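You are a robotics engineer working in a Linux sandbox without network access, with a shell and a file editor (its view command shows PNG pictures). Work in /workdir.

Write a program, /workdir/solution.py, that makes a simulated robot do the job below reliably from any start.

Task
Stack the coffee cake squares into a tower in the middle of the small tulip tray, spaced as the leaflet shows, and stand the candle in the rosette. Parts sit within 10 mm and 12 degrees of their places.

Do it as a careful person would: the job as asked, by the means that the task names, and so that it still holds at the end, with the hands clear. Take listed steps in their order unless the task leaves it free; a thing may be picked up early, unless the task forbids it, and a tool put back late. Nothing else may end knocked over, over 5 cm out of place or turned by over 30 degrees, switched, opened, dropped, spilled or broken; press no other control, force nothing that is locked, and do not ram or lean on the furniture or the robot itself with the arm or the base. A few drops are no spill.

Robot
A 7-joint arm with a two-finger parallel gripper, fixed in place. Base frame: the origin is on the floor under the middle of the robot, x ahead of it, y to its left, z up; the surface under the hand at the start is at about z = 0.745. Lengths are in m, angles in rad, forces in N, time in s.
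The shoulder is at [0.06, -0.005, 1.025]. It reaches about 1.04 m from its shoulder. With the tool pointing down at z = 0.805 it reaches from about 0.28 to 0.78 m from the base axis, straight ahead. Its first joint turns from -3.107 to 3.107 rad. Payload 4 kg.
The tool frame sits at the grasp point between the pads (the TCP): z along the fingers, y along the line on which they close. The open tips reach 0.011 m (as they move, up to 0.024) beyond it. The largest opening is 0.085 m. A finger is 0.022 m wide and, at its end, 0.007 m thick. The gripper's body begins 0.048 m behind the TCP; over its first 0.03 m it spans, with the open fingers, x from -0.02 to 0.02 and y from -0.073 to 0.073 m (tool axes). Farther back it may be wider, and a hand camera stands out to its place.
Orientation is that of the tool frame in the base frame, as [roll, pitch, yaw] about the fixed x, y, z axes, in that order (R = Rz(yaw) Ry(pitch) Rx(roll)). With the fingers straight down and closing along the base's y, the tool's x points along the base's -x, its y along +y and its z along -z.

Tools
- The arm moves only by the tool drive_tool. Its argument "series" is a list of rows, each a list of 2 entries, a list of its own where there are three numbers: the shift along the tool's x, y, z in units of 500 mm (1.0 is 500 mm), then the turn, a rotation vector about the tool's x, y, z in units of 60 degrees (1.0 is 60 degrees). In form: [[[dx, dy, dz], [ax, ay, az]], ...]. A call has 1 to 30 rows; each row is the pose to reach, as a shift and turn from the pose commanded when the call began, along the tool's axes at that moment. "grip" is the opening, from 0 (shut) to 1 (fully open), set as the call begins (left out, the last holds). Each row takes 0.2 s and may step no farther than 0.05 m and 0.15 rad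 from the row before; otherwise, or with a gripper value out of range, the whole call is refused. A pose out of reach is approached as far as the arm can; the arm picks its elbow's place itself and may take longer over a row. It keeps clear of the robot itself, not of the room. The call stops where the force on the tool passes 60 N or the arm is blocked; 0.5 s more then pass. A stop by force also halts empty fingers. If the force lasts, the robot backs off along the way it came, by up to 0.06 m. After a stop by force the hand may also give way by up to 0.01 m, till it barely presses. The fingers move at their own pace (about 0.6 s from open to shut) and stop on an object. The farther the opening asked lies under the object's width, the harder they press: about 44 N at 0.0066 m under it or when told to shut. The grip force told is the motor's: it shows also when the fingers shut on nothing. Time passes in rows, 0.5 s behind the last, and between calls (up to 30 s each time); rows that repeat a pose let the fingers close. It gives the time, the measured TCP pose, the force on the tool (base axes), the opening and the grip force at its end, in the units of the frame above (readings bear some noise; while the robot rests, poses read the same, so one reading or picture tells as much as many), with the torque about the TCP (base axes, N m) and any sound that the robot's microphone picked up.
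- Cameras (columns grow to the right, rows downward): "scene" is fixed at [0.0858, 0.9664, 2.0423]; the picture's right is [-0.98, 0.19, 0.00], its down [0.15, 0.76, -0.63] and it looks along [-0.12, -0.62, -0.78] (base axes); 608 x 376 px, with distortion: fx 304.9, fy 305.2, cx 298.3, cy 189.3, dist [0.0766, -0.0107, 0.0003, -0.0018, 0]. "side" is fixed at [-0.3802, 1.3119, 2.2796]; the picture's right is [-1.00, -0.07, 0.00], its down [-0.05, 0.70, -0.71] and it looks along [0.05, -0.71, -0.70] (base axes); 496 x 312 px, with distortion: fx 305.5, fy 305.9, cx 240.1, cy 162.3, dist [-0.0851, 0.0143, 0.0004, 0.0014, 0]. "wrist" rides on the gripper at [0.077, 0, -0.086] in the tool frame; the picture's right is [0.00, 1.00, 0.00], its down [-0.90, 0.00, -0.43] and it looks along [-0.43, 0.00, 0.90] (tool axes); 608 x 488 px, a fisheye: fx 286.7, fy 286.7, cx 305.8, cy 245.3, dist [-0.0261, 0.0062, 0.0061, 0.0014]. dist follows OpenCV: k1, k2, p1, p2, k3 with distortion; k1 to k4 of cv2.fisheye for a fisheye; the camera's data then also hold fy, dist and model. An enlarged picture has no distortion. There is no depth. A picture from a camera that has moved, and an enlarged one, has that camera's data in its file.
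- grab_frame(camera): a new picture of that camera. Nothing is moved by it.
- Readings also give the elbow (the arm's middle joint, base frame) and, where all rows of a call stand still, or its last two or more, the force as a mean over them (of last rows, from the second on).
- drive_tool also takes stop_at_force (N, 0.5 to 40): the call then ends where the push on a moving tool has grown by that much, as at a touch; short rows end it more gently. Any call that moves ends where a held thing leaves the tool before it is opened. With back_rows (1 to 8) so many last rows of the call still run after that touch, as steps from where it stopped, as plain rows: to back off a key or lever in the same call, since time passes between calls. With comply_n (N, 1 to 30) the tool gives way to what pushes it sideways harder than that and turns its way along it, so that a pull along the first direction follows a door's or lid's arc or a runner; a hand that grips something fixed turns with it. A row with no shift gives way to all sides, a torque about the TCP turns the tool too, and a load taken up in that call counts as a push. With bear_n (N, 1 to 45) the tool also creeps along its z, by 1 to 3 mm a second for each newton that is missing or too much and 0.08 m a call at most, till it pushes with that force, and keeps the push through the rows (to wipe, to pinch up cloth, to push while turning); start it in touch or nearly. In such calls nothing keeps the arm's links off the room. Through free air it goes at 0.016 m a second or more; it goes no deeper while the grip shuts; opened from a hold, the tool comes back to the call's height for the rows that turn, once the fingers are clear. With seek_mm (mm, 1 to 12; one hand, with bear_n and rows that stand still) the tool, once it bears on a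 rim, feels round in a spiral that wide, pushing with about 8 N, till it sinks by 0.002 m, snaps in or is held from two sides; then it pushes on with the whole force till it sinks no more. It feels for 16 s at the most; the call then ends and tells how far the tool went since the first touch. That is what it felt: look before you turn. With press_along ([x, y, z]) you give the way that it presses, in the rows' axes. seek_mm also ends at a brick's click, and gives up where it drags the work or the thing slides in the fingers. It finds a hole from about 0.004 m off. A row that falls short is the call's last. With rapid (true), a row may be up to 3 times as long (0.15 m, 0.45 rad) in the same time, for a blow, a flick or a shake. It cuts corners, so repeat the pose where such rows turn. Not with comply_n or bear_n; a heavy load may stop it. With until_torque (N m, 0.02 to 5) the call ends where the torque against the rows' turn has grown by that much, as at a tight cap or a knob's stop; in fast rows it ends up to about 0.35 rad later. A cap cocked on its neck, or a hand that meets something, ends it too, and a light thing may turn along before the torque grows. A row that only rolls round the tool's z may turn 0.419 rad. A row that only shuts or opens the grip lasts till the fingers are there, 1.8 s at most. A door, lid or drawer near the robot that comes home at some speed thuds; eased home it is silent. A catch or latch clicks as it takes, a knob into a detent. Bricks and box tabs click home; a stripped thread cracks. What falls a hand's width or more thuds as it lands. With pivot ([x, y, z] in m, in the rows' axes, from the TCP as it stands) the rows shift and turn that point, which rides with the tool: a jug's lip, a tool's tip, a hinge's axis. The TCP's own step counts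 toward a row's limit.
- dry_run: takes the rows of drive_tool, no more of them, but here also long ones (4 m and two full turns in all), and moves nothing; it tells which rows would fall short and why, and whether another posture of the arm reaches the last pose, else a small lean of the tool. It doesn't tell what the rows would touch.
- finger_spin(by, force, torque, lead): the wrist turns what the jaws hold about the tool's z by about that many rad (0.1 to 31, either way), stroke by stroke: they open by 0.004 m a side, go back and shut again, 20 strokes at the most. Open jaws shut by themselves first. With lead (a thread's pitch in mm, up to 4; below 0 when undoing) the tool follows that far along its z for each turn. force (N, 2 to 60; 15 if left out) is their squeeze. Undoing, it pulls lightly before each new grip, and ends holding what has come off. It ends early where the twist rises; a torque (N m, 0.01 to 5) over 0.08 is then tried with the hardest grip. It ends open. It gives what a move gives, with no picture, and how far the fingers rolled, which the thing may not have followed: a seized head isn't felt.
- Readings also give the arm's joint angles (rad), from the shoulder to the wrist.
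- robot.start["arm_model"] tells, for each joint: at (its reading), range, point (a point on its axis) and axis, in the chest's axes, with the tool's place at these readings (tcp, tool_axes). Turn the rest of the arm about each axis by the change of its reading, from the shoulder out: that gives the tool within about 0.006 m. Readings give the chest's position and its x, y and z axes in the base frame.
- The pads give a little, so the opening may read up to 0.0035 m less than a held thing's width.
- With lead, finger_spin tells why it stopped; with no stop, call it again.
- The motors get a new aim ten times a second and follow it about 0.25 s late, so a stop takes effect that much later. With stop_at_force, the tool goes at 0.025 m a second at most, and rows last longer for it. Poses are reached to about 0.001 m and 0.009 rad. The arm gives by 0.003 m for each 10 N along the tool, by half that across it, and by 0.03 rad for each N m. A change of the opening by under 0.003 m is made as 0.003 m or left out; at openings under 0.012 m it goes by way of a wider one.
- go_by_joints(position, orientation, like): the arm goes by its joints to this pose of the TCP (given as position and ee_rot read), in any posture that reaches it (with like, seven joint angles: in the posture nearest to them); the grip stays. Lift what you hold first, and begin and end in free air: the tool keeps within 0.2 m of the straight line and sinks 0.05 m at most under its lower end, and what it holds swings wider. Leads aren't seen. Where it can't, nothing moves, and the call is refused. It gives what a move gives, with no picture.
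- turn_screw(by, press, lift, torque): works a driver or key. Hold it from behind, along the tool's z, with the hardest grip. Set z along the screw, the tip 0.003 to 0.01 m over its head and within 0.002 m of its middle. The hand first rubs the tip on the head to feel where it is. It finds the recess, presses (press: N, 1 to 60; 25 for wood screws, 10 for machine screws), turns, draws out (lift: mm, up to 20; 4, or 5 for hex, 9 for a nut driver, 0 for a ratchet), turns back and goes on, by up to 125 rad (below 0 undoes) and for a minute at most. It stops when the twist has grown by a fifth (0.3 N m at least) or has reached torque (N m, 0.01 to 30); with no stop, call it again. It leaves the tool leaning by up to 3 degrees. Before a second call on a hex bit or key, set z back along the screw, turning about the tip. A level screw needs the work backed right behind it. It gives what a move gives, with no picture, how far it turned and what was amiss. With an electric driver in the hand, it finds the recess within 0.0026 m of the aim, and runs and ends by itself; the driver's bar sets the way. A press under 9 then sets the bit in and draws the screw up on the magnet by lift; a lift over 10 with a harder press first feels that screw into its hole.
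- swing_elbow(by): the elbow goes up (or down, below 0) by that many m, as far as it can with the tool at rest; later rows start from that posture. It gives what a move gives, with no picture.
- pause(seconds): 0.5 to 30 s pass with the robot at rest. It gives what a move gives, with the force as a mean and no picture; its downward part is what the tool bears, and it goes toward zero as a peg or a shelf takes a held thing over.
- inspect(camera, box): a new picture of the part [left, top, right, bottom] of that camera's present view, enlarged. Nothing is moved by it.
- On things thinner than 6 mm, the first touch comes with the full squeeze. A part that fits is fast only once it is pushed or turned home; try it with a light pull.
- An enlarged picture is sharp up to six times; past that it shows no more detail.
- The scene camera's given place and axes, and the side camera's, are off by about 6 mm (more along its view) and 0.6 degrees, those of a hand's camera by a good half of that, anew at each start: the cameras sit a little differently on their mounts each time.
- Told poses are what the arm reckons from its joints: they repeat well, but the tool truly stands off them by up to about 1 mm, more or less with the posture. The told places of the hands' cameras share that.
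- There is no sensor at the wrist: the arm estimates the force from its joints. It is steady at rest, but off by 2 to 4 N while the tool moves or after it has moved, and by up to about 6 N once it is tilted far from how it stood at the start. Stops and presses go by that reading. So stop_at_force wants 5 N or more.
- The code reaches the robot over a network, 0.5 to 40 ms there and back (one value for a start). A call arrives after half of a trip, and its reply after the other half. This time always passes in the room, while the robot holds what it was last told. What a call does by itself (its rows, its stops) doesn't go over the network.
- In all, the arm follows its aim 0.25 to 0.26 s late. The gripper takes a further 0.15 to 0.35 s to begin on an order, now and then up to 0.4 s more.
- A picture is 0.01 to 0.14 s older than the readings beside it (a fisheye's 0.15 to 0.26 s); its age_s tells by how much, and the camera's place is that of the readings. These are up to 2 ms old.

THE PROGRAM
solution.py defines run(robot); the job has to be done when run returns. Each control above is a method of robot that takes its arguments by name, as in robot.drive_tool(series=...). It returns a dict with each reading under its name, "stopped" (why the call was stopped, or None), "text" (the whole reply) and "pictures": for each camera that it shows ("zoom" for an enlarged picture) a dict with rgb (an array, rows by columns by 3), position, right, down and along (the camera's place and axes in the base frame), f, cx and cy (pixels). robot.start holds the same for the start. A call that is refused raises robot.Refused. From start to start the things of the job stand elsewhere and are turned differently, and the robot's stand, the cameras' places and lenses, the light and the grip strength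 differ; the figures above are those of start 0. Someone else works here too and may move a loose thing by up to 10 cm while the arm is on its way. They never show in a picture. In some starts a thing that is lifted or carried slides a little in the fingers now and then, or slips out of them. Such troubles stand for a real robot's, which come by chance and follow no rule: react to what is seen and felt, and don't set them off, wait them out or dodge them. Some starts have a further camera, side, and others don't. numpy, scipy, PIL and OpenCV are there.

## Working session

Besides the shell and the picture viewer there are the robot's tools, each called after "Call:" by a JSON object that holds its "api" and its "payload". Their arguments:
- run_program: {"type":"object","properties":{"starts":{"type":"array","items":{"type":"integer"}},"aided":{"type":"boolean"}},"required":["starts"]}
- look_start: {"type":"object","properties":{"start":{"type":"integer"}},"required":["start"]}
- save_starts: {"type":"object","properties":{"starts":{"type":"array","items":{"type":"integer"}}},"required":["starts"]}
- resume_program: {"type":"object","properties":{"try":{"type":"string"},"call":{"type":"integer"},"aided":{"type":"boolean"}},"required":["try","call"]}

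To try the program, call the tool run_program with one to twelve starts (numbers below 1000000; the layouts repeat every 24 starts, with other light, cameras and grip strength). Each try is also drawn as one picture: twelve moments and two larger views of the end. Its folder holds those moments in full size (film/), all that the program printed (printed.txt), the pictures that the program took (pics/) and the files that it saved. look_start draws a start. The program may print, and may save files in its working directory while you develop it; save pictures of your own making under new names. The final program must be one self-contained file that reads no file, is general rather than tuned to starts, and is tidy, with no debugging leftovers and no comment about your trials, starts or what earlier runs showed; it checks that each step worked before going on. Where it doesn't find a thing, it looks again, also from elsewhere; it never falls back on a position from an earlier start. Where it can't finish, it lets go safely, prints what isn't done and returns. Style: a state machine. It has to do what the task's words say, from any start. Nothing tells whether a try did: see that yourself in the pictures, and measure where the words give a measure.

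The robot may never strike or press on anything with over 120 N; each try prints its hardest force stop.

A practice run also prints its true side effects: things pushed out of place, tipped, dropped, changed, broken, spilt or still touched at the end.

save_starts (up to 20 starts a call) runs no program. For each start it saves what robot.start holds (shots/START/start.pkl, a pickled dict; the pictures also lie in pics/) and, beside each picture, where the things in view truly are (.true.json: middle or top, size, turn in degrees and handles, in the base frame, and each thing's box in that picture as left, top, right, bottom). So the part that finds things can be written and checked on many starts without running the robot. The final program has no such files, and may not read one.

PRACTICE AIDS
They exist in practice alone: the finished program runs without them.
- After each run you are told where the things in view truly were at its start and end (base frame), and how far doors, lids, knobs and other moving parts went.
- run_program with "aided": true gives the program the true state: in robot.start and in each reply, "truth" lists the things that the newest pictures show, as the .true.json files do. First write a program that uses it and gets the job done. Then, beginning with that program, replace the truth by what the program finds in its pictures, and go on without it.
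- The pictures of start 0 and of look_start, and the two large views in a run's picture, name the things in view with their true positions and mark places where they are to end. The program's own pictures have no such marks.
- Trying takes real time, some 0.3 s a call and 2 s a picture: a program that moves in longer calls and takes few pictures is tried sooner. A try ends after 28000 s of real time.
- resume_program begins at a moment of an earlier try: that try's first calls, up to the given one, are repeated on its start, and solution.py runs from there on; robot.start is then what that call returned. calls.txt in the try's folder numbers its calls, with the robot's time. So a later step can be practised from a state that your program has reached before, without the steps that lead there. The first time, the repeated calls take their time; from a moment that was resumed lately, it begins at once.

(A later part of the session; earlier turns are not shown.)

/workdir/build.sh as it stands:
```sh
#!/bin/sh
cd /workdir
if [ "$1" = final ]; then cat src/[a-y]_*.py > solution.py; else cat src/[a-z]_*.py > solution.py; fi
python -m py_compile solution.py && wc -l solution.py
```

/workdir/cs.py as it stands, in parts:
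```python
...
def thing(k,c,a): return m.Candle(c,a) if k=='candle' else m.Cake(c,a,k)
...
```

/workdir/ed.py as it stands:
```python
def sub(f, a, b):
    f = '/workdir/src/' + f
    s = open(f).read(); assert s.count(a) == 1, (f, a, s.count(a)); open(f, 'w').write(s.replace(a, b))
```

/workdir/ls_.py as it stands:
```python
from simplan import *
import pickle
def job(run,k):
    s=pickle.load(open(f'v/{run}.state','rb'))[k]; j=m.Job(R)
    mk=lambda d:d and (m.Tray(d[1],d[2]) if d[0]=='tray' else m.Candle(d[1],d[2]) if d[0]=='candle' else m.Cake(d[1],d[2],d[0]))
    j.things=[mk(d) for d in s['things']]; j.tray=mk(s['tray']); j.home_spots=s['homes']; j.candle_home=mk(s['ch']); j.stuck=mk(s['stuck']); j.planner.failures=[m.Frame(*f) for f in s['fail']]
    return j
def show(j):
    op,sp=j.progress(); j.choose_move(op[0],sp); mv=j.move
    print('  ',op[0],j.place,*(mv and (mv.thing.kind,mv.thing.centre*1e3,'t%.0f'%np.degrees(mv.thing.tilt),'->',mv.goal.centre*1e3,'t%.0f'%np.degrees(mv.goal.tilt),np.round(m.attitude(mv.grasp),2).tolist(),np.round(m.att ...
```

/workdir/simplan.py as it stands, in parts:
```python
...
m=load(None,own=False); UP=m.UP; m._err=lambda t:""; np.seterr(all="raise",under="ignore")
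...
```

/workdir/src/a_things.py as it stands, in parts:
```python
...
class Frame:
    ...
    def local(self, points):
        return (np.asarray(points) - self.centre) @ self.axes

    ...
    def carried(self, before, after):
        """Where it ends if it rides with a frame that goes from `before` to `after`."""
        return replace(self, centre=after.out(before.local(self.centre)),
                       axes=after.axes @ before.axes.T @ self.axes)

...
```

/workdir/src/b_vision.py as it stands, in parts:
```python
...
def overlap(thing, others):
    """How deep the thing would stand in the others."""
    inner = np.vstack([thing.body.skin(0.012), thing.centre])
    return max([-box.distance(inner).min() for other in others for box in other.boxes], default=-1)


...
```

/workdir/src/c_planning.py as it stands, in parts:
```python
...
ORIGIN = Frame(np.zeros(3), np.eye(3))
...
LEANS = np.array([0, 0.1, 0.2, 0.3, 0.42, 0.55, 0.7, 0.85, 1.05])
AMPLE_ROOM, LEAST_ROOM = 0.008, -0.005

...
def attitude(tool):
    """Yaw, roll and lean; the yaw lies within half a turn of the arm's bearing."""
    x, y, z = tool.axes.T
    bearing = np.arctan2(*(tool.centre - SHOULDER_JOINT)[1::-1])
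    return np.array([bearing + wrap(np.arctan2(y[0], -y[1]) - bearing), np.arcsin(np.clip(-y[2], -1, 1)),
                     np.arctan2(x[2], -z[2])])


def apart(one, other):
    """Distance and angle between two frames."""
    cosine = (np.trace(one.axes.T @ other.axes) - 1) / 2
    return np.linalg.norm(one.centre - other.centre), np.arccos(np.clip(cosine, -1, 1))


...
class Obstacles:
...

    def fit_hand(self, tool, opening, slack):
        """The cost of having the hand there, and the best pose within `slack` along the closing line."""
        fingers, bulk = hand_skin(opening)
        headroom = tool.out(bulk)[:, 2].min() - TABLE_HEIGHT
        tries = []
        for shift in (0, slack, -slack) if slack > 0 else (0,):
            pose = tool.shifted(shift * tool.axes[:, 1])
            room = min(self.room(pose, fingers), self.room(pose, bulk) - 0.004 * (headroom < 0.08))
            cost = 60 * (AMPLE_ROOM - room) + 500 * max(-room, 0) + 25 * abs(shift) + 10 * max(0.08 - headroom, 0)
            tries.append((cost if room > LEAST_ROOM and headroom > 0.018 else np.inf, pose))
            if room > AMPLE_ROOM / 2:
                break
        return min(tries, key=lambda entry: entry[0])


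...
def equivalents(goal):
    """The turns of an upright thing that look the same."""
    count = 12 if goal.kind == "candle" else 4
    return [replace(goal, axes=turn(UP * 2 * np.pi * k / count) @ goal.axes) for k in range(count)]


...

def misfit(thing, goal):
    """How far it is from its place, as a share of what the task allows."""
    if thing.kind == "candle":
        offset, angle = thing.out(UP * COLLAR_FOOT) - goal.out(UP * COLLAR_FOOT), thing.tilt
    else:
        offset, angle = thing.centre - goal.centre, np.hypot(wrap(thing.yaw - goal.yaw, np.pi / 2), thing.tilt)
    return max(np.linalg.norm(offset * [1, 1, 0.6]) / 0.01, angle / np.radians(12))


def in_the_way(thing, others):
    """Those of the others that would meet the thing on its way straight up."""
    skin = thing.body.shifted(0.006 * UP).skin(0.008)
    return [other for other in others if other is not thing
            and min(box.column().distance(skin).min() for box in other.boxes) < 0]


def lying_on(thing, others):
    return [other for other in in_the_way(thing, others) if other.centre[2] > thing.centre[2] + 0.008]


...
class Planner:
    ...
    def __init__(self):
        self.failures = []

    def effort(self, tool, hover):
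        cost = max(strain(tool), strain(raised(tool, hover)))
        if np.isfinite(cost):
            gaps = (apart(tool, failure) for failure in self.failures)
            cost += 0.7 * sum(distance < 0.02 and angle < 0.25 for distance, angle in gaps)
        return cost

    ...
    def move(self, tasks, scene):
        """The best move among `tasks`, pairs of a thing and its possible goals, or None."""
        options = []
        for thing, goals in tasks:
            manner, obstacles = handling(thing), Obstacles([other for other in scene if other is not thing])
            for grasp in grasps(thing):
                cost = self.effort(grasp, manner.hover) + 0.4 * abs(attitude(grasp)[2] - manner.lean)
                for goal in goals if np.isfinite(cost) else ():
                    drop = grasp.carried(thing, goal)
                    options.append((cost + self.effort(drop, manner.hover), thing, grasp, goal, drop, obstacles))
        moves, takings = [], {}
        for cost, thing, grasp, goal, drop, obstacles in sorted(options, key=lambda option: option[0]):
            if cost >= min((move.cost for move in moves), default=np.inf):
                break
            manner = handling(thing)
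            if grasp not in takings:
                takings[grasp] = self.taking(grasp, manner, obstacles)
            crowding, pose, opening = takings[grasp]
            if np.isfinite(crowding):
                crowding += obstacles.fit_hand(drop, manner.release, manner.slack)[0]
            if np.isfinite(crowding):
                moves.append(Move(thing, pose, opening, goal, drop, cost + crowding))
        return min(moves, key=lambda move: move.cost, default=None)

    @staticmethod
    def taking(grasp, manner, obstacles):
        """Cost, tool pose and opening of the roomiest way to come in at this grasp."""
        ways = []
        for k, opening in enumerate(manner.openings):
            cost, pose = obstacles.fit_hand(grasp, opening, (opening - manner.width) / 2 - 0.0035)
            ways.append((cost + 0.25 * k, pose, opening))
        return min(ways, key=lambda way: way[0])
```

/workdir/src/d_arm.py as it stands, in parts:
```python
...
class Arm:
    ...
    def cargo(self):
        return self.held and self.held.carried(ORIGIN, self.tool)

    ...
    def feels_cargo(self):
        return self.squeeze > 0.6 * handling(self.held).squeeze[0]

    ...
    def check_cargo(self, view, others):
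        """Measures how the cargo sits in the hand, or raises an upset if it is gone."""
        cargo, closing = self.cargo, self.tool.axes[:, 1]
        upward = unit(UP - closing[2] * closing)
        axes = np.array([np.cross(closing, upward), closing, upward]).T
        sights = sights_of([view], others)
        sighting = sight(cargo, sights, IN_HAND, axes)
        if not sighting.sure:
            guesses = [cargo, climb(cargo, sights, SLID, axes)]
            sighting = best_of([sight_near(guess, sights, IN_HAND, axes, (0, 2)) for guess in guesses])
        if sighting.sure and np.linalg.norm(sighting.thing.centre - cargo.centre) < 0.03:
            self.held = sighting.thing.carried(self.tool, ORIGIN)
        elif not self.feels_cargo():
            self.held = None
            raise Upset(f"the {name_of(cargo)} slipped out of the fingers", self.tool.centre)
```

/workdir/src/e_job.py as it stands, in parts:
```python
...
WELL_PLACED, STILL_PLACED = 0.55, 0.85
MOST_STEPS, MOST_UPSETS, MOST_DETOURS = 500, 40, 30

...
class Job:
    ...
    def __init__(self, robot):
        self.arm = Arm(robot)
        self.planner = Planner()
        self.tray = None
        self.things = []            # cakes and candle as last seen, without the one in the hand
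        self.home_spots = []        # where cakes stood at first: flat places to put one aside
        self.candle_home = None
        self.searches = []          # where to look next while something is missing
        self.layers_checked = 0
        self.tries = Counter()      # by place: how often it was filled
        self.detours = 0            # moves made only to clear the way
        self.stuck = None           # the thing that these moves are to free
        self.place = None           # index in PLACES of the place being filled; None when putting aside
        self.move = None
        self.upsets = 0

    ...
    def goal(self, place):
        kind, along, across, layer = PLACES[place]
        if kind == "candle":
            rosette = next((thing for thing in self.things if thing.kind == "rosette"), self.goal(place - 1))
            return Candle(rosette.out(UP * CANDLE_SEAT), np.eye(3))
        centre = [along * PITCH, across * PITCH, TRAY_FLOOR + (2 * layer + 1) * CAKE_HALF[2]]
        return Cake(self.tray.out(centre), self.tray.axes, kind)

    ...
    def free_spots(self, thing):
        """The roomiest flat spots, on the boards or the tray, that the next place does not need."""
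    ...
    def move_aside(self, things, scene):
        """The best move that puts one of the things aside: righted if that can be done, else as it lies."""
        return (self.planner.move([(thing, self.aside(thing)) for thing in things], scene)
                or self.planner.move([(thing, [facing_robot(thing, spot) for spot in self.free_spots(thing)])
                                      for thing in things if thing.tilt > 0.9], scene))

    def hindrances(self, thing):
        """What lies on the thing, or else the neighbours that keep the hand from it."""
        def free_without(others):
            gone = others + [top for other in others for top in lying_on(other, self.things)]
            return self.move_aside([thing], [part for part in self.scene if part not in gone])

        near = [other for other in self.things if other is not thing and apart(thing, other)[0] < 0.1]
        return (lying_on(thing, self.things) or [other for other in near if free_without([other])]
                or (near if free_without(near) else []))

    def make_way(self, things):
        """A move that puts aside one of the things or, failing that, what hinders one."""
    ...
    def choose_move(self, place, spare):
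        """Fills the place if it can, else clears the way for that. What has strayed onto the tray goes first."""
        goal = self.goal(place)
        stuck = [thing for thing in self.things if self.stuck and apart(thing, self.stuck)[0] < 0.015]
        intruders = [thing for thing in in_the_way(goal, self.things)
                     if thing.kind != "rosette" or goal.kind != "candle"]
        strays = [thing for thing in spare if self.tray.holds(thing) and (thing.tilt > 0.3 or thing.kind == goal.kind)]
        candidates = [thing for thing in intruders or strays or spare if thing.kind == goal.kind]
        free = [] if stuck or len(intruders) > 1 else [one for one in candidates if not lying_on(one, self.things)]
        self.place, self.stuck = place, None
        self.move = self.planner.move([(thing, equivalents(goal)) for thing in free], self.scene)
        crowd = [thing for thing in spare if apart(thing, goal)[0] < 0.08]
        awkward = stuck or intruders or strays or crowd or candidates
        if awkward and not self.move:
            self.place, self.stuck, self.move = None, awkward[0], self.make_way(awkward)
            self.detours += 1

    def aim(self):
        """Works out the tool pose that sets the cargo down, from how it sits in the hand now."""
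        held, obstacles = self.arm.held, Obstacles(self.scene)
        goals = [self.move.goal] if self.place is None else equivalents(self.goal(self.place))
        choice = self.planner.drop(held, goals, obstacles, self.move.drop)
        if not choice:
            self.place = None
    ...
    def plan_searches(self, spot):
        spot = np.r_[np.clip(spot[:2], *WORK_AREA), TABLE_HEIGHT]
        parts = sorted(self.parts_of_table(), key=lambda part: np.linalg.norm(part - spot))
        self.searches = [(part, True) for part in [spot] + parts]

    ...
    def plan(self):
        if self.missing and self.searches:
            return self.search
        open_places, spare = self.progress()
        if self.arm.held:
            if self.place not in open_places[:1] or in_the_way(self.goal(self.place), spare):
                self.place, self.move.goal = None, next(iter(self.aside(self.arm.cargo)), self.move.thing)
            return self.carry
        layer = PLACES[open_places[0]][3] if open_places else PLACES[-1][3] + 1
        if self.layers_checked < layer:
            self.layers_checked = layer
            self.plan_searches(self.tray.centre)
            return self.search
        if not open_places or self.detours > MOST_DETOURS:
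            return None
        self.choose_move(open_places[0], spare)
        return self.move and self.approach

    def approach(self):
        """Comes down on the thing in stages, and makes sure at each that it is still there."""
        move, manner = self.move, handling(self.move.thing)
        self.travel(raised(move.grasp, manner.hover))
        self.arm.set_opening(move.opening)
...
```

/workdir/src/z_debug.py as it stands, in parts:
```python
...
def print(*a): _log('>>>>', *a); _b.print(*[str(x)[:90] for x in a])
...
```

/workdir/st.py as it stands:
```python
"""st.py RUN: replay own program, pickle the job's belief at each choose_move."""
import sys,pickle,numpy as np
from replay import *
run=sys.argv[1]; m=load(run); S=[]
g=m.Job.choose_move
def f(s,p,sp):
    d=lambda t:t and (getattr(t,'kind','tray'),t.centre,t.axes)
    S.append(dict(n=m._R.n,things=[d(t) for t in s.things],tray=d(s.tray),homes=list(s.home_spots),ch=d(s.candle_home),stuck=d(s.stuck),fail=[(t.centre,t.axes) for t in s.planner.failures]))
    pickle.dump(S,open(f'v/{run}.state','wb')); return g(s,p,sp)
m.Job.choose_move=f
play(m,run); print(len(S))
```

```bash
cd /workdir && python - <<'E'
from ed import sub
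sub('c_planning.py','AMPLE_ROOM, LEAST_ROOM = 0.008, -0.005','AMPLE_ROOM, SNUG_ROOM, LEAST_ROOM = 0.008, -0.0015, -0.005     # between shapes that are a little too large')
sub('c_planning.py','def fit_hand(self, tool, opening, slack):','def fit_hand(self, tool, opening, slack, least_room=LEAST_ROOM):')
sub('c_planning.py','cost if room > LEAST_ROOM and','cost if room > least_room and')
sub('c_planning.py','''        self.failures = []
''','''        self.failures = []
        self.least_room = SNUG_ROOM     # what the fingers need to come in at a thing
''')
sub('c_planning.py','''    @staticmethod
    def taking(grasp, manner, obstacles):''','''    def taking(self, grasp, manner, obstacles):''')
sub('c_planning.py','(opening - manner.width) / 2 - 0.0035)','(opening - manner.width) / 2 - 0.0035, self.least_room)')
sub('c_planning.py','''def in_the_way(thing, others):
    """Those of the others that would meet the thing on its way straight up."""''','''def in_the_way(thing, others, depth=0.0):
    """Those of the others that would meet the thing on its way straight up, by more than `depth`."""''')
sub('c_planning.py','for box in other.boxes) < 0]','for box in other.boxes) < -depth]')
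sub('c_planning.py','in in_the_way(thing, others) if other','in in_the_way(thing, others, 0.004) if other')
sub('e_job.py','''        self.place, self.stuck = place, None
        self.move = self.planner.move([(thing, equivalents(goal)) for thing in free], self.scene)
        crowd = [thing for thing in spare if apart(thing, goal)[0] < 0.08]
        awkward = stuck or intruders or strays or crowd or candidates
        if awkward and not self.move:
            self.place, self.stuck, self.move = None, awkward[0], self.make_way(awkward)
            self.detours += 1
''','''        crowd = [thing for thing in spare if apart(thing, goal)[0] < 0.08]
        awkward = stuck or intruders or strays or crowd or candidates
        for least_room in (SNUG_ROOM, LEAST_ROOM):
            self.planner.least_room = least_room
            self.place, self.stuck = place, None
            self.move = self.planner.move([(thing, equivalents(goal)) for thing in free], self.scene)
            if awkward and not self.move:
                self.place, self.stuck, self.move = None, awkward[0], self.make_way(awkward)
                self.detours += bool(self.move)
            if self.move:
                break
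''')
E
./build.sh; python - <<'E'
from ls_ import *
for k in range(-8,0): show(job('037_start3001',k))
E
export OMP_NUM_THREADS=1 OPENBLAS_NUM_THREADS=1; (timeout 550 python simplan.py 0 150 > v/c1.txt &  timeout 550 python simcand.py 0 80 > v/c2.txt; wait); cat v/c1.txt v/c2.txt | sed 's/np.int64//g'
```

```text
1705 solution.py
   10 10 coffee [493.9 246.9 771.2] t0 -> [624.3 -31.3 803. ] t0 [0.01, 0.0, 0.0] [-0.08, -0.0, -0.0] 0.02
   10 None coffee [558.4 -27.2 801.5] t0 -> [ 491.8 -374.4  771.6] t0 [-0.08, 0.0, 0.0] [-0.79, -0.0, -0.0] 0.00
   9 None white [594.    3.6 765.6] t0 -> [493.9 246.9 771.2] t0 [1.47, -0.0, 0.0] [0.79, -0.0, -0.0] 0.76
   9 None coffee [606.9  64.4 780.8] t88 -> [493.9 246.9 780.5] t29 [-0.44, 0.58, 0.55] [0.79, -0.0, -0.49] 4.49
   5 None coffee [602.5  66.  781.2] t88 -> [493.9 246.9 780.5] t29 [-0.4, 0.59, 0.55] [0.79, -0.0, -0.48] 5.52
   5 None coffee [600.5  66.9 782.1] t88 -> [493.9 246.9 780.5] t29 [-0.37, 0.57, 0.7] [0.79, -0.0, -0.32] 5.54
   5 None coffee [593.6  67.9 780.8] t88 -> [493.9 246.9 780.5] t29 [-0.29, 0.62, 0.3] [1.57, -0.0, -0.72] 4.83
   5 None chocolate [659.3  -1.5 765. ] t0 -> [493.9 246.9 771.2] t0 [-0.08, 0.0, 0.0] [0.79, -0.0, 0.0] 1.78
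True 13 9: n=14 candle at [-53.5  32.4  10.4] tip 1.6 yaw -89 16s
True 5 38: n=5 white at [-57.8   4.7  22. ] tip 3.1 yaw 180 7s
True 7 41: n=14 candle at [-99.2  23.9  10.4] tip 1.6 yaw -173 3s
True 5 57: n=8 white at [ -2.9 -73.8  28. ] tip 1.6 yaw -12 4s
True 7 66: n=14 candle at [113.7 -25.9  10.4] tip 1.6 yaw 178 4s
True 5 109: n=7 white at [ 4.9 50.4 28. ] tip 1.6 yaw -178 4s
True 9 135: n=14 candle at [-100.8   10.4   10.4] tip 1.6 yaw -9 5s
True 7 139: n=14 candle at [106.6 -26.   10.4] tip 1.6 yaw 177 3s
{(0): 76, (1): 40, (3): 19, (2): 6, (13): 1, (5): 3, (7): 3, (-1): 1, (9): 1}
False none after 0 11: at [-284.  -123.8   16.2] tilt 91 yaw -28 0s
False none after 0 23: at [-175.2  -43.1    6.2] tilt 91 yaw -89 0s
True 7 27: at [-91.8 -98.2  13.8] tilt 101 yaw 138 4s
True 7 32: at [-93.6 -41.8  10.2] tilt 91 yaw -91 3s
False none after 0 33: at [-296.6 -155.8   16.2] tilt 91 yaw 176 0s
False none after 0 37: at [-358.9 -169.9   16.2] tilt 91 yaw 172 0s
False none after 0 64: at [-174.5  -92.1    6.2] tilt 91 yaw 96 1s
True 9 65: at [-116.1  -18.1   13.6] tilt 86 yaw -127 4s
{0: 47, 1: 25, 'fail': 5, 7: 2, 9: 1}
```

```bash
cd /workdir && ./build.sh && awk 'length>120' src/[a-y]_*.py
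```

```text
1705 solution.py
```

Call:
{"api": "run_program", "payload": {"starts": [3001,3003,3100,3101], "aided": true}}

```text
start 3001: the program ran to its end; ended at 1080 s after 777 calls; force stops 0; side effects: none; picture: runs/038_start3001/film.png
truly, at the start (base frame, m): small tulip tray middle [0.59, -0.061, 0.761], turned -94.0 degrees; chocolate-topped cake square middle [0.65, -0.288, 0.773], turned -86.0 degrees; white-iced cake square middle [0.493, -0.374, 0.773], turned -92.0 degrees; white-iced cake square middle [0.655, 0.164, 0.773], turned -91.0 degrees; white-iced cake square middle [0.49, -0.292, 0.773], turned -82.0 degrees; chocolate-topped cake square middle [0.573, -0.372, 0.773], turned -83.0 degrees; chocolate-topped cake square middle [0.73, -0.286, 0.773], turned -84.0 degrees; white-iced cake square middle [0.495, 0.164, 0.773], turned -91.0 degrees; chocolate-topped cake square middle [0.575, 0.246, 0.773], turned -90.0 degrees; chocolate-topped cake square middle [0.653, -0.37, 0.773], turned -86.0 degrees; coffee-iced cake square middle [0.575, 0.164, 0.773], turned -96.0 degrees; coffee-iced cake square middle [0.495, 0.246, 0.773], turned -89.0 degrees; coffee-iced cake square middle [0.735, 0.246, 0.773], turned -93.0 degrees; coffee-iced cake square middle [0.57, -0.29, 0.773], turned -83.0 degrees; rosette cake square middle [0.655, 0.246, 0.78], turned -96.0 degrees; birthday candle middle [0.733, -0.368, 0.798], turned -88.0 degrees
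truly, at the end (base frame, m): small tulip tray middle [0.59, -0.061, 0.761], turned -94.0 degrees; chocolate-topped cake square middle [0.527, 0.008, 0.767], turned -95.0 degrees; white-iced cake square middle [0.582, -0.126, 0.767], turned -95.0 degrees; white-iced cake square middle [0.593, 0.005, 0.767], turned 176.0 degrees; white-iced cake square middle [0.523, -0.055, 0.767], turned 176.0 degrees; chocolate-topped cake square middle [0.658, -0.002, 0.767], turned -94.0 degrees; chocolate-topped cake square middle [0.645, -0.13, 0.767], turned -4.0 degrees; white-iced cake square middle [0.655, -0.064, 0.767], turned 86.0 degrees; chocolate-topped cake square middle [0.588, -0.061, 0.767], turned -94.0 degrees; chocolate-topped cake square middle [0.52, -0.119, 0.767], turned -5.0 degrees; coffee-iced cake square middle [0.559, -0.026, 0.803], turned -95.0 degrees; coffee-iced cake square middle [0.556, -0.089, 0.803], turned -95.0 degrees; coffee-iced cake square middle [0.621, -0.093, 0.803], turned -94.0 degrees; coffee-iced cake square middle [0.622, -0.032, 0.803], turned -95.0 degrees; rosette cake square middle [0.618, 0.061, 0.783], turned 86.0 degrees; birthday candle middle [0.733, -0.368, 0.798], turned -89.0 degrees
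carry: the chocolate square slipped out of the fingers
carry: the chocolate square slipped out of the fingers
carry: the coffee square slipped out of the fingers
carry: the coffee square slipped out of the fingers
carry: the coffee square slipped out of the fingers
carry: the rosette square slipped out of the fingers
Not done: rosette in layer 3, candle in layer 4

start 3003: the program ran to its end; ended at 1014 s after 722 calls; force stops 0; side effects: none; picture: runs/038_start3003/film.png
truly, at the start (base frame, m): small tulip tray middle [0.576, 0.035, 0.761], turned -87.0 degrees; chocolate-topped cake square middle [0.652, -0.192, 0.773], turned -88.0 degrees; white-iced cake square middle [0.492, -0.274, 0.773], turned -94.0 degrees; white-iced cake square middle [0.649, 0.263, 0.773], turned -93.0 degrees; white-iced cake square middle [0.492, -0.192, 0.773], turned -83.0 degrees; chocolate-topped cake square middle [0.572, -0.274, 0.773], turned -84.0 degrees; chocolate-topped cake square middle [0.732, -0.192, 0.773], turned -85.0 degrees; white-iced cake square middle [0.489, 0.269, 0.773], turned -94.0 degrees; chocolate-topped cake square middle [0.573, 0.348, 0.773], turned -92.0 degrees; chocolate-topped cake square middle [0.652, -0.274, 0.773], turned -88.0 degrees; coffee-iced cake square middle [0.569, 0.266, 0.773], turned -99.0 degrees; coffee-iced cake square middle [0.493, 0.351, 0.773], turned -92.0 degrees; coffee-iced cake square middle [0.732, 0.341, 0.773], turned -96.0 degrees; coffee-iced cake square middle [0.572, -0.192, 0.773], turned -85.0 degrees; rosette cake square middle [0.652, 0.345, 0.78], turned -98.0 degrees; birthday candle middle [0.732, -0.274, 0.798], turned -90.0 degrees
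truly, at the end (base frame, m): small tulip tray middle [0.576, 0.035, 0.761], turned -87.0 degrees; chocolate-topped cake square middle [0.574, 0.035, 0.767], turned -87.0 degrees; white-iced cake square middle [0.51, 0.032, 0.767], turned 3.0 degrees; white-iced cake square middle [0.577, -0.031, 0.767], turned -87.0 degrees; white-iced cake square middle [0.57, 0.101, 0.767], turned -87.0 degrees; chocolate-topped cake square middle [0.513, -0.033, 0.767], turned -87.0 degrees; chocolate-topped cake square middle [0.507, 0.096, 0.767], turned 2.0 degrees; white-iced cake square middle [0.641, 0.037, 0.767], turned 3.0 degrees; chocolate-topped cake square middle [0.634, 0.102, 0.767], turned -87.0 degrees; chocolate-topped cake square middle [0.641, -0.026, 0.767], turned -87.0 degrees; coffee-iced cake square middle [0.608, 0.004, 0.803], turned -87.0 degrees; coffee-iced cake square middle [0.544, 0.001, 0.803], turned -87.0 degrees; coffee-iced cake square middle [0.606, 0.067, 0.803], turned 2.0 degrees; coffee-iced cake square middle [0.539, 0.064, 0.803], turned 3.0 degrees; rosette cake square middle [0.574, 0.035, 0.846], turned -87.0 degrees; birthday candle middle [0.576, 0.033, 0.896], turned 149.0 degrees
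carry: the chocolate square slipped out of the fingers
carry: the chocolate square slipped out of the fingers
grip: the white square slipped out of the fingers
carry: the coffee square slipped out of the fingers
approach: the coffee square is not where it was expected
carry: the coffee square slipped out of the fingers
carry: the rosette square slipped out of the fingers
Done: the tower stands and the candle is in the rosette.

start 3100: the program ran to its end; ended at 1569 s after 1046 calls; force stops 0; side effects: none; picture: runs/038_start3100/film.png
truly, at the start (base frame, m): small tulip tray middle [0.578, -0.061, 0.761], turned -89.0 degrees; chocolate-topped cake square middle [0.655, -0.284, 0.773], turned -88.0 degrees; white-iced cake square middle [0.495, -0.366, 0.773], turned -94.0 degrees; white-iced cake square middle [0.655, 0.164, 0.773], turned -91.0 degrees; white-iced cake square middle [0.495, -0.284, 0.773], turned -83.0 degrees; chocolate-topped cake square middle [0.575, -0.366, 0.773], turned -84.0 degrees; chocolate-topped cake square middle [0.735, -0.284, 0.773], turned -85.0 degrees; white-iced cake square middle [0.495, 0.164, 0.773], turned -92.0 degrees; chocolate-topped cake square middle [0.575, 0.246, 0.773], turned -90.0 degrees; chocolate-topped cake square middle [0.655, -0.366, 0.773], turned -88.0 degrees; coffee-iced cake square middle [0.575, 0.164, 0.773], turned -96.0 degrees; coffee-iced cake square middle [0.495, 0.246, 0.773], turned -89.0 degrees; coffee-iced cake square middle [0.735, 0.246, 0.773], turned -93.0 degrees; coffee-iced cake square middle [0.575, -0.284, 0.773], turned -85.0 degrees; rosette cake square middle [0.648, 0.268, 0.78], turned 157.0 degrees; birthday candle middle [0.735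, -0.366, 0.798], turned -90.0 degrees
truly, at the end (base frame, m): small tulip tray middle [0.578, -0.061, 0.761], turned -89.0 degrees; chocolate-topped cake square middle [0.643, -0.125, 0.767], turned -89.0 degrees; white-iced cake square middle [0.644, -0.058, 0.767], turned -179.0 degrees; white-iced cake square middle [0.579, -0.128, 0.767], turned -88.0 degrees; white-iced cake square middle [0.513, -0.062, 0.767], turned -179.0 degrees; chocolate-topped cake square middle [0.515, -0.128, 0.767], turned -89.0 degrees; chocolate-topped cake square middle [0.512, 0.001, 0.767], turned -179.0 degrees; white-iced cake square middle [0.576, 0.004, 0.767], turned -89.0 degrees; chocolate-topped cake square middle [0.577, -0.062, 0.767], turned -89.0 degrees; chocolate-topped cake square middle [0.64, 0.004, 0.767], turned -88.0 degrees; coffee-iced cake square middle [0.545, -0.096, 0.803], turned -89.0 degrees; coffee-iced cake square middle [0.61, -0.092, 0.803], turned -179.0 degrees; coffee-iced cake square middle [0.546, -0.03, 0.803], turned -88.0 degrees; coffee-iced cake square middle [0.609, -0.028, 0.803], turned -179.0 degrees; rosette cake square middle [0.577, -0.061, 0.846], turned 2.0 degrees; birthday candle middle [0.813, -0.48, 0.751], turned 132.0 degrees
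approach: the chocolate square is not where it was expected
carry: the coffee square slipped out of the fingers
carry: the rosette square slipped out of the fingers
carry: the candle slipped out of the fingers
lower: the arm was stopped (stopped in row 2: the force on the tool changed by as much as 
lower: the arm was stopped (stopped in row 3: the force on the tool changed by as much as 
lower: the arm was stopped (stopped in row 2: the force on the tool changed by as much as 
lower: the arm was stopped (stopped in row 4: the force on the tool changed by as much as 
lower: the arm was stopped (stopped in row 3: the force on the tool changed by as much as 
lower: the arm was stopped (stopped in row 4: the force on the tool changed by as much as 
lower: the arm was stopped (stopped in row 4: the force on the tool changed by as much as 
check: the candle is not where it was expected
Not done: candle in layer 4

start 3101: the program ran to its end; ended at 983 s after 708 calls; force stops 0; side effects: none; picture: runs/038_start3101/film.png
truly, at the start (base frame, m): small tulip tray middle [0.581, -0.06, 0.761], turned -93.0 degrees; chocolate-topped cake square middle [0.653, -0.296, 0.773], turned -92.0 degrees; white-iced cake square middle [0.488, -0.367, 0.773], turned -97.0 degrees; white-iced cake square middle [0.655, 0.164, 0.773], turned -91.0 degrees; white-iced cake square middle [0.493, -0.285, 0.773], turned -87.0 degrees; chocolate-topped cake square middle [0.568, -0.372, 0.773], turned -88.0 degrees; chocolate-topped cake square middle [0.733, -0.301, 0.773], turned -89.0 degrees; white-iced cake square middle [0.495, 0.164, 0.773], turned -91.0 degrees; chocolate-topped cake square middle [0.579, 0.23, 0.773], turned 89.0 degrees; chocolate-topped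 cake square middle [0.648, -0.377, 0.773], turned -91.0 degrees; coffee-iced cake square middle [0.575, 0.164, 0.773], turned -96.0 degrees; coffee-iced cake square middle [0.495, 0.246, 0.773], turned -89.0 degrees; coffee-iced cake square middle [0.735, 0.246, 0.773], turned -93.0 degrees; coffee-iced cake square middle [0.573, -0.29, 0.773], turned -88.0 degrees; rosette cake square middle [0.655, 0.246, 0.78], turned -96.0 degrees; candle board middle [0.61, -0.334, 0.759], turned -94.0 degrees
truly, at the end (base frame, m): small tulip tray middle [0.581, -0.06, 0.761], turned -93.0 degrees; chocolate-topped cake square middle [0.58, -0.06, 0.767], turned -93.0 degrees; white-iced cake square middle [0.514, -0.057, 0.767], turned 178.0 degrees; white-iced cake square middle [0.584, 0.004, 0.767], turned -94.0 degrees; white-iced cake square middle [0.647, -0.063, 0.767], turned 177.0 degrees; chocolate-topped cake square middle [0.52, 0.01, 0.767], turned -93.0 degrees; chocolate-topped cake square middle [0.641, -0.126, 0.767], turned -93.0 degrees; white-iced cake square middle [0.577, -0.126, 0.767], turned -93.0 degrees; chocolate-topped cake square middle [0.513, -0.121, 0.767], turned -3.0 degrees; chocolate-topped cake square middle [0.647, 0.001, 0.767], turned -93.0 degrees; coffee-iced cake square middle [0.55, -0.027, 0.803], turned -93.0 degrees; coffee-iced cake square middle [0.613, -0.03, 0.803], turned -92.0 degrees; coffee-iced cake square middle [0.611, -0.096, 0.803], turned -93.0 degrees; coffee-iced cake square middle [0.547, -0.089, 0.803], turned 177.0 degrees; rosette cake square middle [0.58, -0.06, 0.846], turned -93.0 degrees; birthday candle middle [0.829, -0.432, 0.751], turned 153.0 degrees
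carry: the coffee square slipped out of the fingers
approach: the coffee square is not where it was expected
carry: the rosette square slipped out of the fingers
carry: the candle slipped out of the fingers
approach: the candle is not where it was expected
check: the candle is not where it was expected
Not done: candle in layer 4
```

```bash
cd /workdir; n=$(grep -n "FAULT" runs/038_start3001/out.txt | tail -1 | cut -d: -f1); tail -n +$n runs/038_start3001/out.txt | grep -v "^      \(choco\|white\|coffe\) \|tray tray" | cut -c1-200 | head -30; for r in 3100 3101; do echo "== $r"; n=$(grep -n "FAULT" runs/038_start$r/out.txt | tail -1 | cut -d: -f1); tail -n +$n runs/038_start$r/out.txt | grep  "MOVE\|>>>>\|candl\|!!\|missing {'" | cut -c1-200 | head -48; done
```

```text
FAULT drop at [0.6037, 0.0082, 0.9299]
     !! call 733 drive_tool the held thing left the tool [] 0.0449 0.0 [-0.4, 0.8, -0.9]
     fingers True 0.0449 0.0
     last evidence c0.04 s0.40 n49
>>>> carry: the rosette square slipped out of the fingers
[737 1053s] search [603.7   8.2 745. ]
      roset [627  61 782] y-3 t89 err [ 2.3  0.3 -1.2] y1 (true tilt 90)
   missing {}
MOVE 13 None None
[746 1071s] wind_up
>>>> Not done: rosette in layer 3, candle in layer 4
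calls 747 time 1080.0 real 1027
== 3100
     !! call 590 drive_tool the held thing left the tool [] 0.0081 0.1 [1.2, -0.7, 1.3]
>>>> carry: the candle slipped out of the fingers
      candl [ 591 -135  790] y-16 t93 err [ 0.7  0.4 -0.1] y-11 (true tilt 92)
MOVE 14 None ('roset [578 -61 838] y1 t0 err [ 0.5  0.8 -1.5] y0 (true tilt 0)', 'grasp', [0.02, -0.0, 0.0], 0.062, 'drop', [-0.79, 0.0, -0.0], np.float64(0.01))
MOVE 13 None ('coffe [546 -95 801] y0 t0 err [-0.1  0.2 -1.7] y-1 (true tilt 0)', 'grasp', [0.01, 0.0, 0.0], 0.062, 'drop', [0.79, -0.0, -0.0], np.float64(0.5))
MOVE 10 None ('candl [ 591 -135  790] y-16 t93 err [ 0.7  0.4 -0.1] y-11 (true tilt 92)', 'grasp', [-3.13, -0.0, -0.85], 0.034, 'drop', [0.5, -0.0, 0.78], np.float64(1.76))
     seen candl [ 593 -135  790] y-17 t93 err [ 3.1  0.7 -0.3] y-12 (true tilt 92) c0.91 s0.91 n53
     seen candl [ 592 -135  790] y-17 t93 err [ 2.4  0.7 -0.2] y-12 (true tilt 92) c0.91 s0.86 n51
     seen candl [ 590 -134  791] y-14 t94 err [-0.2  1.   0.9] y-7 (true tilt 93) c0.91 s0.80 n50
     held candl [ 735 -369  883] y30 t2 err [-1.8 -1.7  4.1] y31 (true tilt 1) in hand [-1.8  0.9 26.2] c0.60 s0.88 n23 0.01 17.9
     held candl [ 735 -366  833] y30 t1 err [-2.  -2.2  6.4] y31 (true tilt 3) in hand [-0.4  0.7 24.1] c0.66 s0.70 n23 0.01 17.9
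     !! call 679 drive_tool stopped in row 2: the force on the tool changed by as much a [] 0.01 18.0 [-0.6, 0.0, -0.9]
>>>> lower: the arm was stopped (stopped in row 2: the force on the tool changed by as much as was asked; the commanded pose now lies on the row's line, as far along as the tool got)
     held candl [ 584 -270  906] y14 t44 err [0.1 1.6 6.2] y40 (true tilt 42) in hand [-0.4 -0.1 24.6] c0.56 s0.76 n25 0.01 17.6
     held candl [ 622 -292  947] y17 t43 err [3.8 1.  6.8] y39 (true tilt 43) in hand [ 0.9 -0.  23.4] c0.55 s0.72 n29 0.01 18.7
     held candl [ 599 -332  910] y15 t44 err [ 1.4 -3.7 10.6] y39 (true tilt 42) in hand [ 1.9  0.  20.3] c0.60 s0.67 n26 0.01 17.9
     held candl [ 558 -311  951] y21 t42 err [-6.6 -1.6 12.4] y40 (true tilt 43) in hand [ 3.8  0.1 18.3] c0.91 s0.71 n27 0.01 17.7
     held candl [ 734 -368  887] y-0 t1 err [-4.8 -0.8 19.6] y31 (true tilt 2) in hand [ 7.5  0.2 12.6] c0.66 s0.85 n27 0.01 17.7
     !! call 691 drive_tool stopped in row 3: the force on the tool changed by as much a [] 0.01 17.5 [-0.2, -1.1, -1.5]
>>>> lower: the arm was stopped (stopped in row 3: the force on the tool changed by as much as was asked; the commanded pose now lies on the row's line, as far along as the tool got)
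     held candl [ 584 -257  920] y14 t42 err [-3.2 11.  20. ] y40 (true tilt 44) in hand [ 9.  -0.6  9.8] c0.61 s0.76 n29 0.01 18.0
     held candl [ 632 -283  962] y18 t42 err [12.   4.3 20.6] y40 (true tilt 44) in hand [ 9.8 -0.6  9.2] c0.62 s0.72 n32 0.01 18.0
     held candl [ 605 -334  923] y17 t42 err [  3.9 -12.6  22.8] y40 (true tilt 44) in hand [10.6 -0.6  7.6] c0.48 s0.92 n29 0.01 17.9
     held candl [ 554 -310  964] y21 t41 err [-13.1  -4.2  23.3] y41 (true tilt 44) in hand [11.4 -0.3  6.8] c0.91 s0.76 n29 0.01 17.6
     held candl [ 736 -366  878] y0 t1 err [-3.5  0.  24.8] y31 (true tilt 3) in hand [10.6 -0.2  8.7] c0.77 s0.93 n15 0.01 18.1
     held candl [ 734 -366  836] y-0 t2 err [-4.5 -0.4 26.3] y30 (true tilt 6) in hand [12.3 -0.1  5.3] c0.85 s0.72 n30 0.01 15.6
     !! call 712 drive_tool stopped in row 2: the force on the tool changed by as much a [] 0.01 15.5 [-0.7, -0.3, -2.2]
>>>> lower: the arm was stopped (stopped in row 2: the force on the tool changed by as much as was asked; the commanded pose now lies on the row's line, as far along as the tool got)
     held candl [ 585 -252  927] y14 t47 err [-1.4  7.6 12.9] y38 (true tilt 49) in hand [14.2 -0.2  3.6] c0.72 s0.67 n33 0.01 15.9
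     held candl [ 636 -281  967] y19 t47 err [ 6.7  2.3 13.3] y39 (true tilt 48) in hand [14.4 -0.4  3.5] c0.58 s0.75 n32 0.01 14.9
     held candl [ 606 -338  928] y17 t46 err [ 2.8 -7.1 13.3] y39 (true tilt 48) in hand [14.9 -0.4  3.1] c0.53 s0.78 n32 0.01 15.6
     held candl [ 552 -309  968] y23 t47 err [-7.  -1.  13.6] y41 (true tilt 49) in hand [14.5  0.6  3.1] c0.88 s0.72 n34 0.01 15.3
     held candl [ 735 -369  881] y0 t1 err [-5.  -1.4 15.9] y29 (true tilt 3) in hand [14.9  0.3  2.4] c0.76 s0.75 n27 0.01 15.6
     !! call 725 drive_tool stopped in row 4: the force on the tool changed by as much a [] 0.01 15.3 [-0.6, -1.0, -0.7]
>>>> lower: the arm was stopped (stopped in row 4: the force on the tool changed by as much as was asked; the commanded pose now lies on the row's line, as far along as the tool got)
     held candl [ 584 -251  928] y16 t47 err [-1.9  7.8 13.8] y40 (true tilt 49) in hand [15.4 -0.1  2.7] c0.80 s0.85 n33 0.01 15.3
     held candl [ 638 -281  968] y19 t47 err [ 8.3  2.7 14.2] y39 (true tilt 49) in hand [15.6 -0.3  2.2] c0.60 s0.75 n33 0.01 16.1
     held candl [ 607 -339  928] y18 t46 err [ 2.3 -7.8 14.6] y40 (true tilt 49) in hand [15.7 -0.4  2.5] c0.54 s0.69 n33 0.01 15.5
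     held candl [ 551 -310  969] y22 t46 err [-8.  -2.3 15.6] y40 (true tilt 49) in hand [15.9  0.1  1.2] c0.88 s0.72 n32 0.01 15.2
     held candl [ 735 -367  881] y0 t0 err [-4.9 -0.2 17.7] y28 (true tilt 3) in hand [16.3  0.2  1.2] c0.73 s0.80 n31 0.01 15.6
     !! call 740 drive_tool stopped in row 3: the force on the tool changed by as much a [] 0.01 15.7 [-1.2, -0.4, -2.2]
>>>> lower: the arm was stopped (stopped in row 3: the force on the tool changed by as much as was asked; the commanded pose now lies on the row's line, as far along as the tool got)
     held candl [ 584 -249  931] y16 t48 err [-2.1  9.5 16.5] y42 (true tilt 51) in hand [16.7  0.2  0.7] c0.77 s0.68 n34 0.01 15.4
     held candl [ 639 -281  971] y20 t48 err [ 9.5  3.2 16.7] y42 (true tilt 51) in hand [16.9 -0.3  0.6] c0.57 s0.70 n33 0.01 15.4
     held candl [ 608 -339  929] y18 t47 err [ 2.2 -8.5 15.1] y42 (true tilt 51) in hand [16.3 -0.1  1.6] c0.53 s0.70 n31 0.01 15.6
     held candl [ 551 -310  970] y22 t48 err [-8.3 -2.8 15.6] y42 (true tilt 51) in hand [16.2 -0.1  1.6] c0.90 s0.72 n32 0.01 15.2
     held candl [ 736 -367  880] y-0 t0 err [-5.4  0.3 16.2] y29 (true tilt 3) in hand [15.8  0.2  1.6] c0.87 s0.67 n30 0.01 15.7
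     !! call 757 drive_tool stopped in row 4: the force on the tool changed by as much a [] 0.01 15.5 [-1.1, -1.3, -1.5]
== 3101
     !! call 556 drive_tool the held thing left the tool [] 0.0075 0.1 [-3.0, 0.3, -1.5]
>>>> carry: the candle slipped out of the fingers
      candl [ 619 -200  764] y-3 t122 err [-0.1  0.1 -1.6] y-15 (true tilt 121)
MOVE 13 13 ('roset [581 -54 838] y-4 t0 err [-0.5  0.7 -1.2] y0 (true tilt 0)', 'grasp', [-0.07, 0.0, 0.0], 0.062, 'drop', [-0.05, 0.0, -0.0], np.float64(0.0))
      candl [ 619 -201  765] y-3 t123 err [-0.  -1.3 -0.9] y-15 (true tilt 121)
MOVE 14 None ('candl [ 619 -201  765] y-3 t123 err [-0.  -1.3 -0.9] y-15 (true tilt 121)', 'grasp', [-1.65, -0.0, -0.2], 0.034, 'drop', [-0.0, -0.0, -0.2], np.float64(0.94))
     seen candl [ 618 -201  765] y-3 t122 err [-0.4 -0.9 -0.5] y-15 (true tilt 121) c0.71 s0.92 n50
     seen candl [ 619 -201  765] y-3 t122 err [-0.2 -1.1 -0.1] y-15 (true tilt 121) c0.71 s0.85 n50
>>>> approach: the candle is not where it was expected
      candl [ 619 -200  765] y-3 t122 err [-0.1 -0.3 -1. ] y-15 (true tilt 121)
MOVE 14 None ('candl [ 619 -200  765] y-3 t122 err [-0.1 -0.3 -1. ] y-15 (true tilt 121)', 'grasp', [1.49, 0.0, 0.1], 0.034, 'drop', [-3.14, -0.0, 0.1], np.float64(0.84))
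     seen candl [ 619 -200  765] y-3 t122 err [-0.1 -0.1 -1. ] y-15 (true tilt 121) c0.91 s0.87 n54
     seen candl [ 619 -201  765] y-3 t122 err [-0.1 -0.7 -0.5] y-15 (true tilt 121) c0.91 s0.94 n54
     seen candl [ 618 -200  765] y-2 t122 err [-0.4 -0.2 -0.6] y-14 (true tilt 121) c0.89 s0.94 n27
     held candl [ 488 -368  847] y1 t122 err [-0.2 -0.3  0.1] y-14 (true tilt 121) in hand [-19.8   0.   10.9] c0.91 s0.49 n27 0.0099 3.8
     held candl [ 502 -368  806] y-3 t54 err [13.7 -0.7 -6.5] y-18 (true tilt 121) in hand [-33.7  -0.3   2.1] c0.90 s0.82 n17 0.0099 3.6
     held candl [ 729 -384  897] y1 t6 err [-0.1  1.2  0.7] y19 (true tilt 67) in hand [-19.8  -0.3  -5.2] c0.91 s0.68 n16 0.0099 3.8
     held candl [ 728 -377  827] y-0 t1 err [-0.8  5.8 -4.1] y27 (true tilt 73) in hand [-26.4   0.4  -6.6] c0.91 s0.74 n12 0.0099 3.3
>>>> check: the candle is not where it was expected
   missing {'candle': 1}
   missing {'candle': 1}
      candl [ 818 -440  759] y-36 t80 err [-3.7  0.7  6.4] y-9 (true tilt 92)
MOVE 14 None None
>>>> Not done: candle in layer 4
```

```bash
cd /workdir && export OMP_NUM_THREADS=1 OPENBLAS_NUM_THREADS=1; python st.py 038_start3001 | tail -1; python - <<'E'
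from ls_ import *
j=job('038_start3001',-1)
c=[t for t in j.things if t.tilt>1][0]; print(j.tray.local(c.centre)*1e3,np.round(c.axes,2).tolist())
d=lambda L:[(t.kind,np.round(j.tray.local(t.centre)*1e3).tolist()) for t in L]
things=[c]
for lr in (m.SNUG_ROOM,m.LEAST_ROOM):
  j.planner.least_room=lr; things=[c]
  for _ in range(5):
    print(d(things),[d(m.lying_on(t,j.things)) for t in things], bool(j.move_aside([t for t in things if not m.lying_on(t,j.things)],j.scene)))
    if not things: break
    things=j.hindrances(things[0])
print(len(j.free_spots(c)))
E
grep -h "held candl" runs/03[2-5]*/out.txt | sed 's/.*\] c/c/' | cut -d' ' -f1-3 | tr '\n' ';'; echo; grep -h "held [cwr][ho]" runs/03[2-8]*/out.txt | sed 's/.*\] c/c/' | cut -d' ' -f3 | sort | uniq -c | sort -k2.2n | head -12 | tr '\n' ' '
```

```text
25
[124.1 -28.1  36.7] [[-0.04, 0.07, -1.0], [-0.72, 0.69, 0.07], [0.69, 0.73, 0.02]]
[('rosette', [124.0, -28.0, 37.0])] [[]] False
[] [] False
[('rosette', [124.0, -28.0, 37.0])] [[]] False
[] [] False
5
c0.89 s0.80 n33;c0.91 s0.78 n33;c0.60 s0.80 n33;c0.58 s0.84 n31;c0.55 s0.91 n32;c0.56 s0.94 n32;c0.78 s0.88 n33;c0.78 s0.92 n33;c0.75 s0.93 n32;c0.76 s0.90 n32;c0.61 s0.96 n32;c0.59 s0.97 n32;c0.70 s0.96 n32;c0.91 s0.91 n32;c0.56 s0.88 n32;c0.71 s0.85 n32;c0.54 s0.86 n33;c0.52 s0.94 n33;c0.76 s0.94 n34;c0.69 s0.79 n33;c0.59 s0.94 n33;c0.59 s0.91 n33;c0.72 s0.91 n33;c0.68 s0.91 n33;c0.61 s0.94 n32;c0.57 s0.94 n33;c0.56 s0.88 n33;c0.63 s0.89 n33;c0.85 s0.85 n33;c0.85 s0.86 n33;c0.83 s0.83 n31;c0.79 s0.75 n31;c0.81 s0.88 n33;c0.85 s0.91 n33;c0.53 s0.94 n33;c0.53 s0.98 n33;
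      1 n15       1 n17       1 n30       1 n48       1 n49       2 n26       2 n27       2 n28       3 n22       3 n33       3 n34       4 n31 
```

```bash
cd /workdir && python - <<'E'
from ed import sub
sub('d_arm.py','''        if sighting.sure and np.linalg.norm(sighting.thing.centre - cargo.centre) < 0.03:
            self.held = sighting.thing.carried(self.tool, ORIGIN)
        elif not self.feels_cargo():
''','''        seen = sighting.sure and apart(sighting.thing, cargo)[0] < 0.03
        if seen and sighting.points >= 20:
            self.held = sighting.thing.carried(self.tool, ORIGIN)
        if not seen and not self.feels_cargo():
''')
sub('c_planning.py','''def misfit(thing, goal):''','''def blind(goal, drop):
    """Whether the camera would see the standing candle end on, and the fingers would hide its spike."""
    return goal.kind == "candle" and goal.tilt < 0.25 and attitude(drop)[2] > 0.1


def misfit(thing, goal):''')
sub('c_planning.py','''                    options.append((cost + self.effort(drop, manner.hover), thing, grasp, goal, drop, obstacles))
''','''                    if not blind(goal, drop):
                        options.append((cost + self.effort(drop, manner.hover), thing, grasp, goal, drop, obstacles))
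''')
sub('e_job.py','''        """What lies on the thing, or else the neighbours that keep the hand from it."""''','''        """What lies on the thing, or else the neighbours that keep the hand from it or prop it up."""''')
sub('e_job.py','''                or (near if free_without(near) else []))
''','''                or (near if free_without(near) else [other for other in near if overlap(thing, [other]) > -0.004]))
''')
sub('e_job.py','''        self.choose_move(open_places[0], spare)
        return self.move and self.approach
''','''        self.choose_move(open_places[0], spare)
        if self.move:
            return self.approach
        self.dead_ends += 1
        self.plan_searches((self.stuck or self.tray).centre)
        return self.search if self.dead_ends <= MOST_DEAD_ENDS else None
''')
sub('e_job.py','''MOST_STEPS, MOST_UPSETS, MOST_DETOURS = 500, 40, 30''','''MOST_STEPS, MOST_UPSETS, MOST_DETOURS, MOST_DEAD_ENDS = 500, 40, 30, 3''')
sub('e_job.py','''        self.place = None           # index''','''        self.dead_ends = 0          # how often no move was found
        self.place = None           # index''')
E
./build.sh; awk 'length>120' src/[a-y]_*.py;  python - <<'E'
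from ls_ import *
show(job('038_start3001',-1))
E
export OMP_NUM_THREADS=1 OPENBLAS_NUM_THREADS=1; (timeout 550 python simcand.py 0 60 > v/c1.txt &  timeout 550 python simcand.py 60 120 > v/c2.txt; wait); cat v/c1.txt v/c2.txt | sed 's/np.int64//g'; python simcand.py -v 0 1 2 3 4 5 6 7
```

```text
1717 solution.py
   13 None coffee [622.3 -32.  802. ] t0 -> [ 491.6 -374.3  771.4] t0 [1.48, -0.0, 0.0] [-0.79, -0.0, -0.0] 0.77
False none after 0 11: at [-284.  -123.8   16.2] tilt 91 yaw -28 0s
False none after 0 23: at [-175.2  -43.1    6.2] tilt 91 yaw -89 0s
True 7 27: at [-91.8 -98.2  13.8] tilt 101 yaw 138 4s
True 7 32: at [-93.6 -41.8  10.2] tilt 91 yaw -91 3s
False none after 0 33: at [-296.6 -155.8   16.2] tilt 91 yaw 176 0s
False none after 0 37: at [-358.9 -169.9   16.2] tilt 91 yaw 172 0s
{0: 36, 1: 18, 'fail': 4, 7: 2}
False none after 0 64: at [-174.5  -92.1    6.2] tilt 91 yaw 96 1s
True 9 65: at [-116.1  -18.1   13.6] tilt 86 yaw -127 4s
True 9 109: at [-108.9  -20.2   10.2] tilt 91 yaw -92 4s
False none after 0 112: at [-241.6 -130.3   16.2] tilt 91 yaw 163 0s
False none after 0 118: at [-433.5 -164.9   16.2] tilt 91 yaw -101 0s
{1: 26, 0: 29, 'fail': 3, 9: 2}
   14 14 candle [ 674.4 -268.6  761.2] t91 -> [581.2   4.  909. ] t0 [-0.3, -0.0, 0.3] [1.57, 0.0, -1.3] 1.12
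(True, 0, '0: at [-265.7 -111.3   16.2] tilt 91 yaw 76', 0.0628664493560791)
   14 14 candle [ 664.4 -178.7  783.3] t66 -> [593.1  -8.9 909. ] t0 [2.02, 0.0, 0.1] [-1.57, 0.0, -1.05] 0.63
(True, 0, '1: at [-166.2  -78.8   38.3] tilt 66 yaw -151', 0.07019186019897461)
   14 None candle [ 673.4 -183.1  775.2] t109 -> [495.  272.2 770.8] t109 [-2.51, -0.0, -0.3] [-0.0, -0.0, -0.3] 0.39
   14 14 candle [495.  272.2 761.2] t91 -> [579.9 -34.4 909. ] t0 [0.0, -0.0, 0.3] [-1.57, 0.0, -1.3] 1.29
(True, 1, '2: at [-153.2  -85.8   30.2] tilt 109 yaw -56', 0.3035097122192383)
   14 14 candle [ 652.3 -247.7  761.8] t100 -> [578.7 -51.4 909. ] t0 [-1.3, -0.0, 0.42] [1.57, 0.0, -1.33] 1.31
(True, 0, '3: at [-199.1  -64.2   16.8] tilt 100 yaw 13', 0.11879467964172363)
   14 None candle [ 694.2 -156.3  761.2] t91 -> [495.  340.3 760.9] t91 [-0.16, -0.0, 0.0] [3.14, 0.0, -0.0] 0.46
   14 14 candle [495.  340.3 761.2] t91 -> [584.6  33.5 909. ] t0 [-0.0, -0.0, 0.3] [1.57, -0.0, -1.3] 1.17
(True, 1, '4: at [-197.4  -96.    16.2] tilt 91 yaw -103', 0.19682574272155762)
   14 None candle [ 663.8 -209.9  761.2] t91 -> [495.  326.5 760.9] t91 [0.09, -0.0, -0.1] [3.14, -0.0, -0.1] 0.21
   14 14 candle [495.  326.5 761.2] t91 -> [591.4  19.4 909. ] t0 [-0.0, -0.0, 0.3] [1.57, -0.0, -1.3] 1.20
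(True, 1, '5: at [-230.5  -72.2   16.2] tilt 91 yaw -85', 0.22903776168823242)
   14 None candle [ 672.1 -237.1  761.2] t91 -> [575.  299.8 760.9] t91 [1.9, -0.0, -0.1] [0.0, -0.0, -0.1] 0.21
   14 14 candle [575.  299.8 761.2] t91 -> [583.9  -6.5 909. ] t0 [-0.0, -0.0, 0.3] [-1.57, -0.0, -1.3] 1.14
(True, 1, '6: at [-229.2  -94.4   16.2] tilt 91 yaw -160', 0.2515389919281006)
   14 None candle [ 756.4 -270.7  761.2] t91 -> [ 575.  -303.5  760.9] t91 [2.35, -0.0, -0.2] [0.0, 0.0, -0.2] 0.80
   14 14 candle [ 575.  -303.5  761.2] t91 -> [593.    3.9 909. ] t0 [0.0, -0.0, 0.3] [1.57, -0.0, -1.3] 1.14
(True, 1, '7: at [-279.3 -152.8   16.2] tilt 91 yaw -138', 0.2247629165649414)
```

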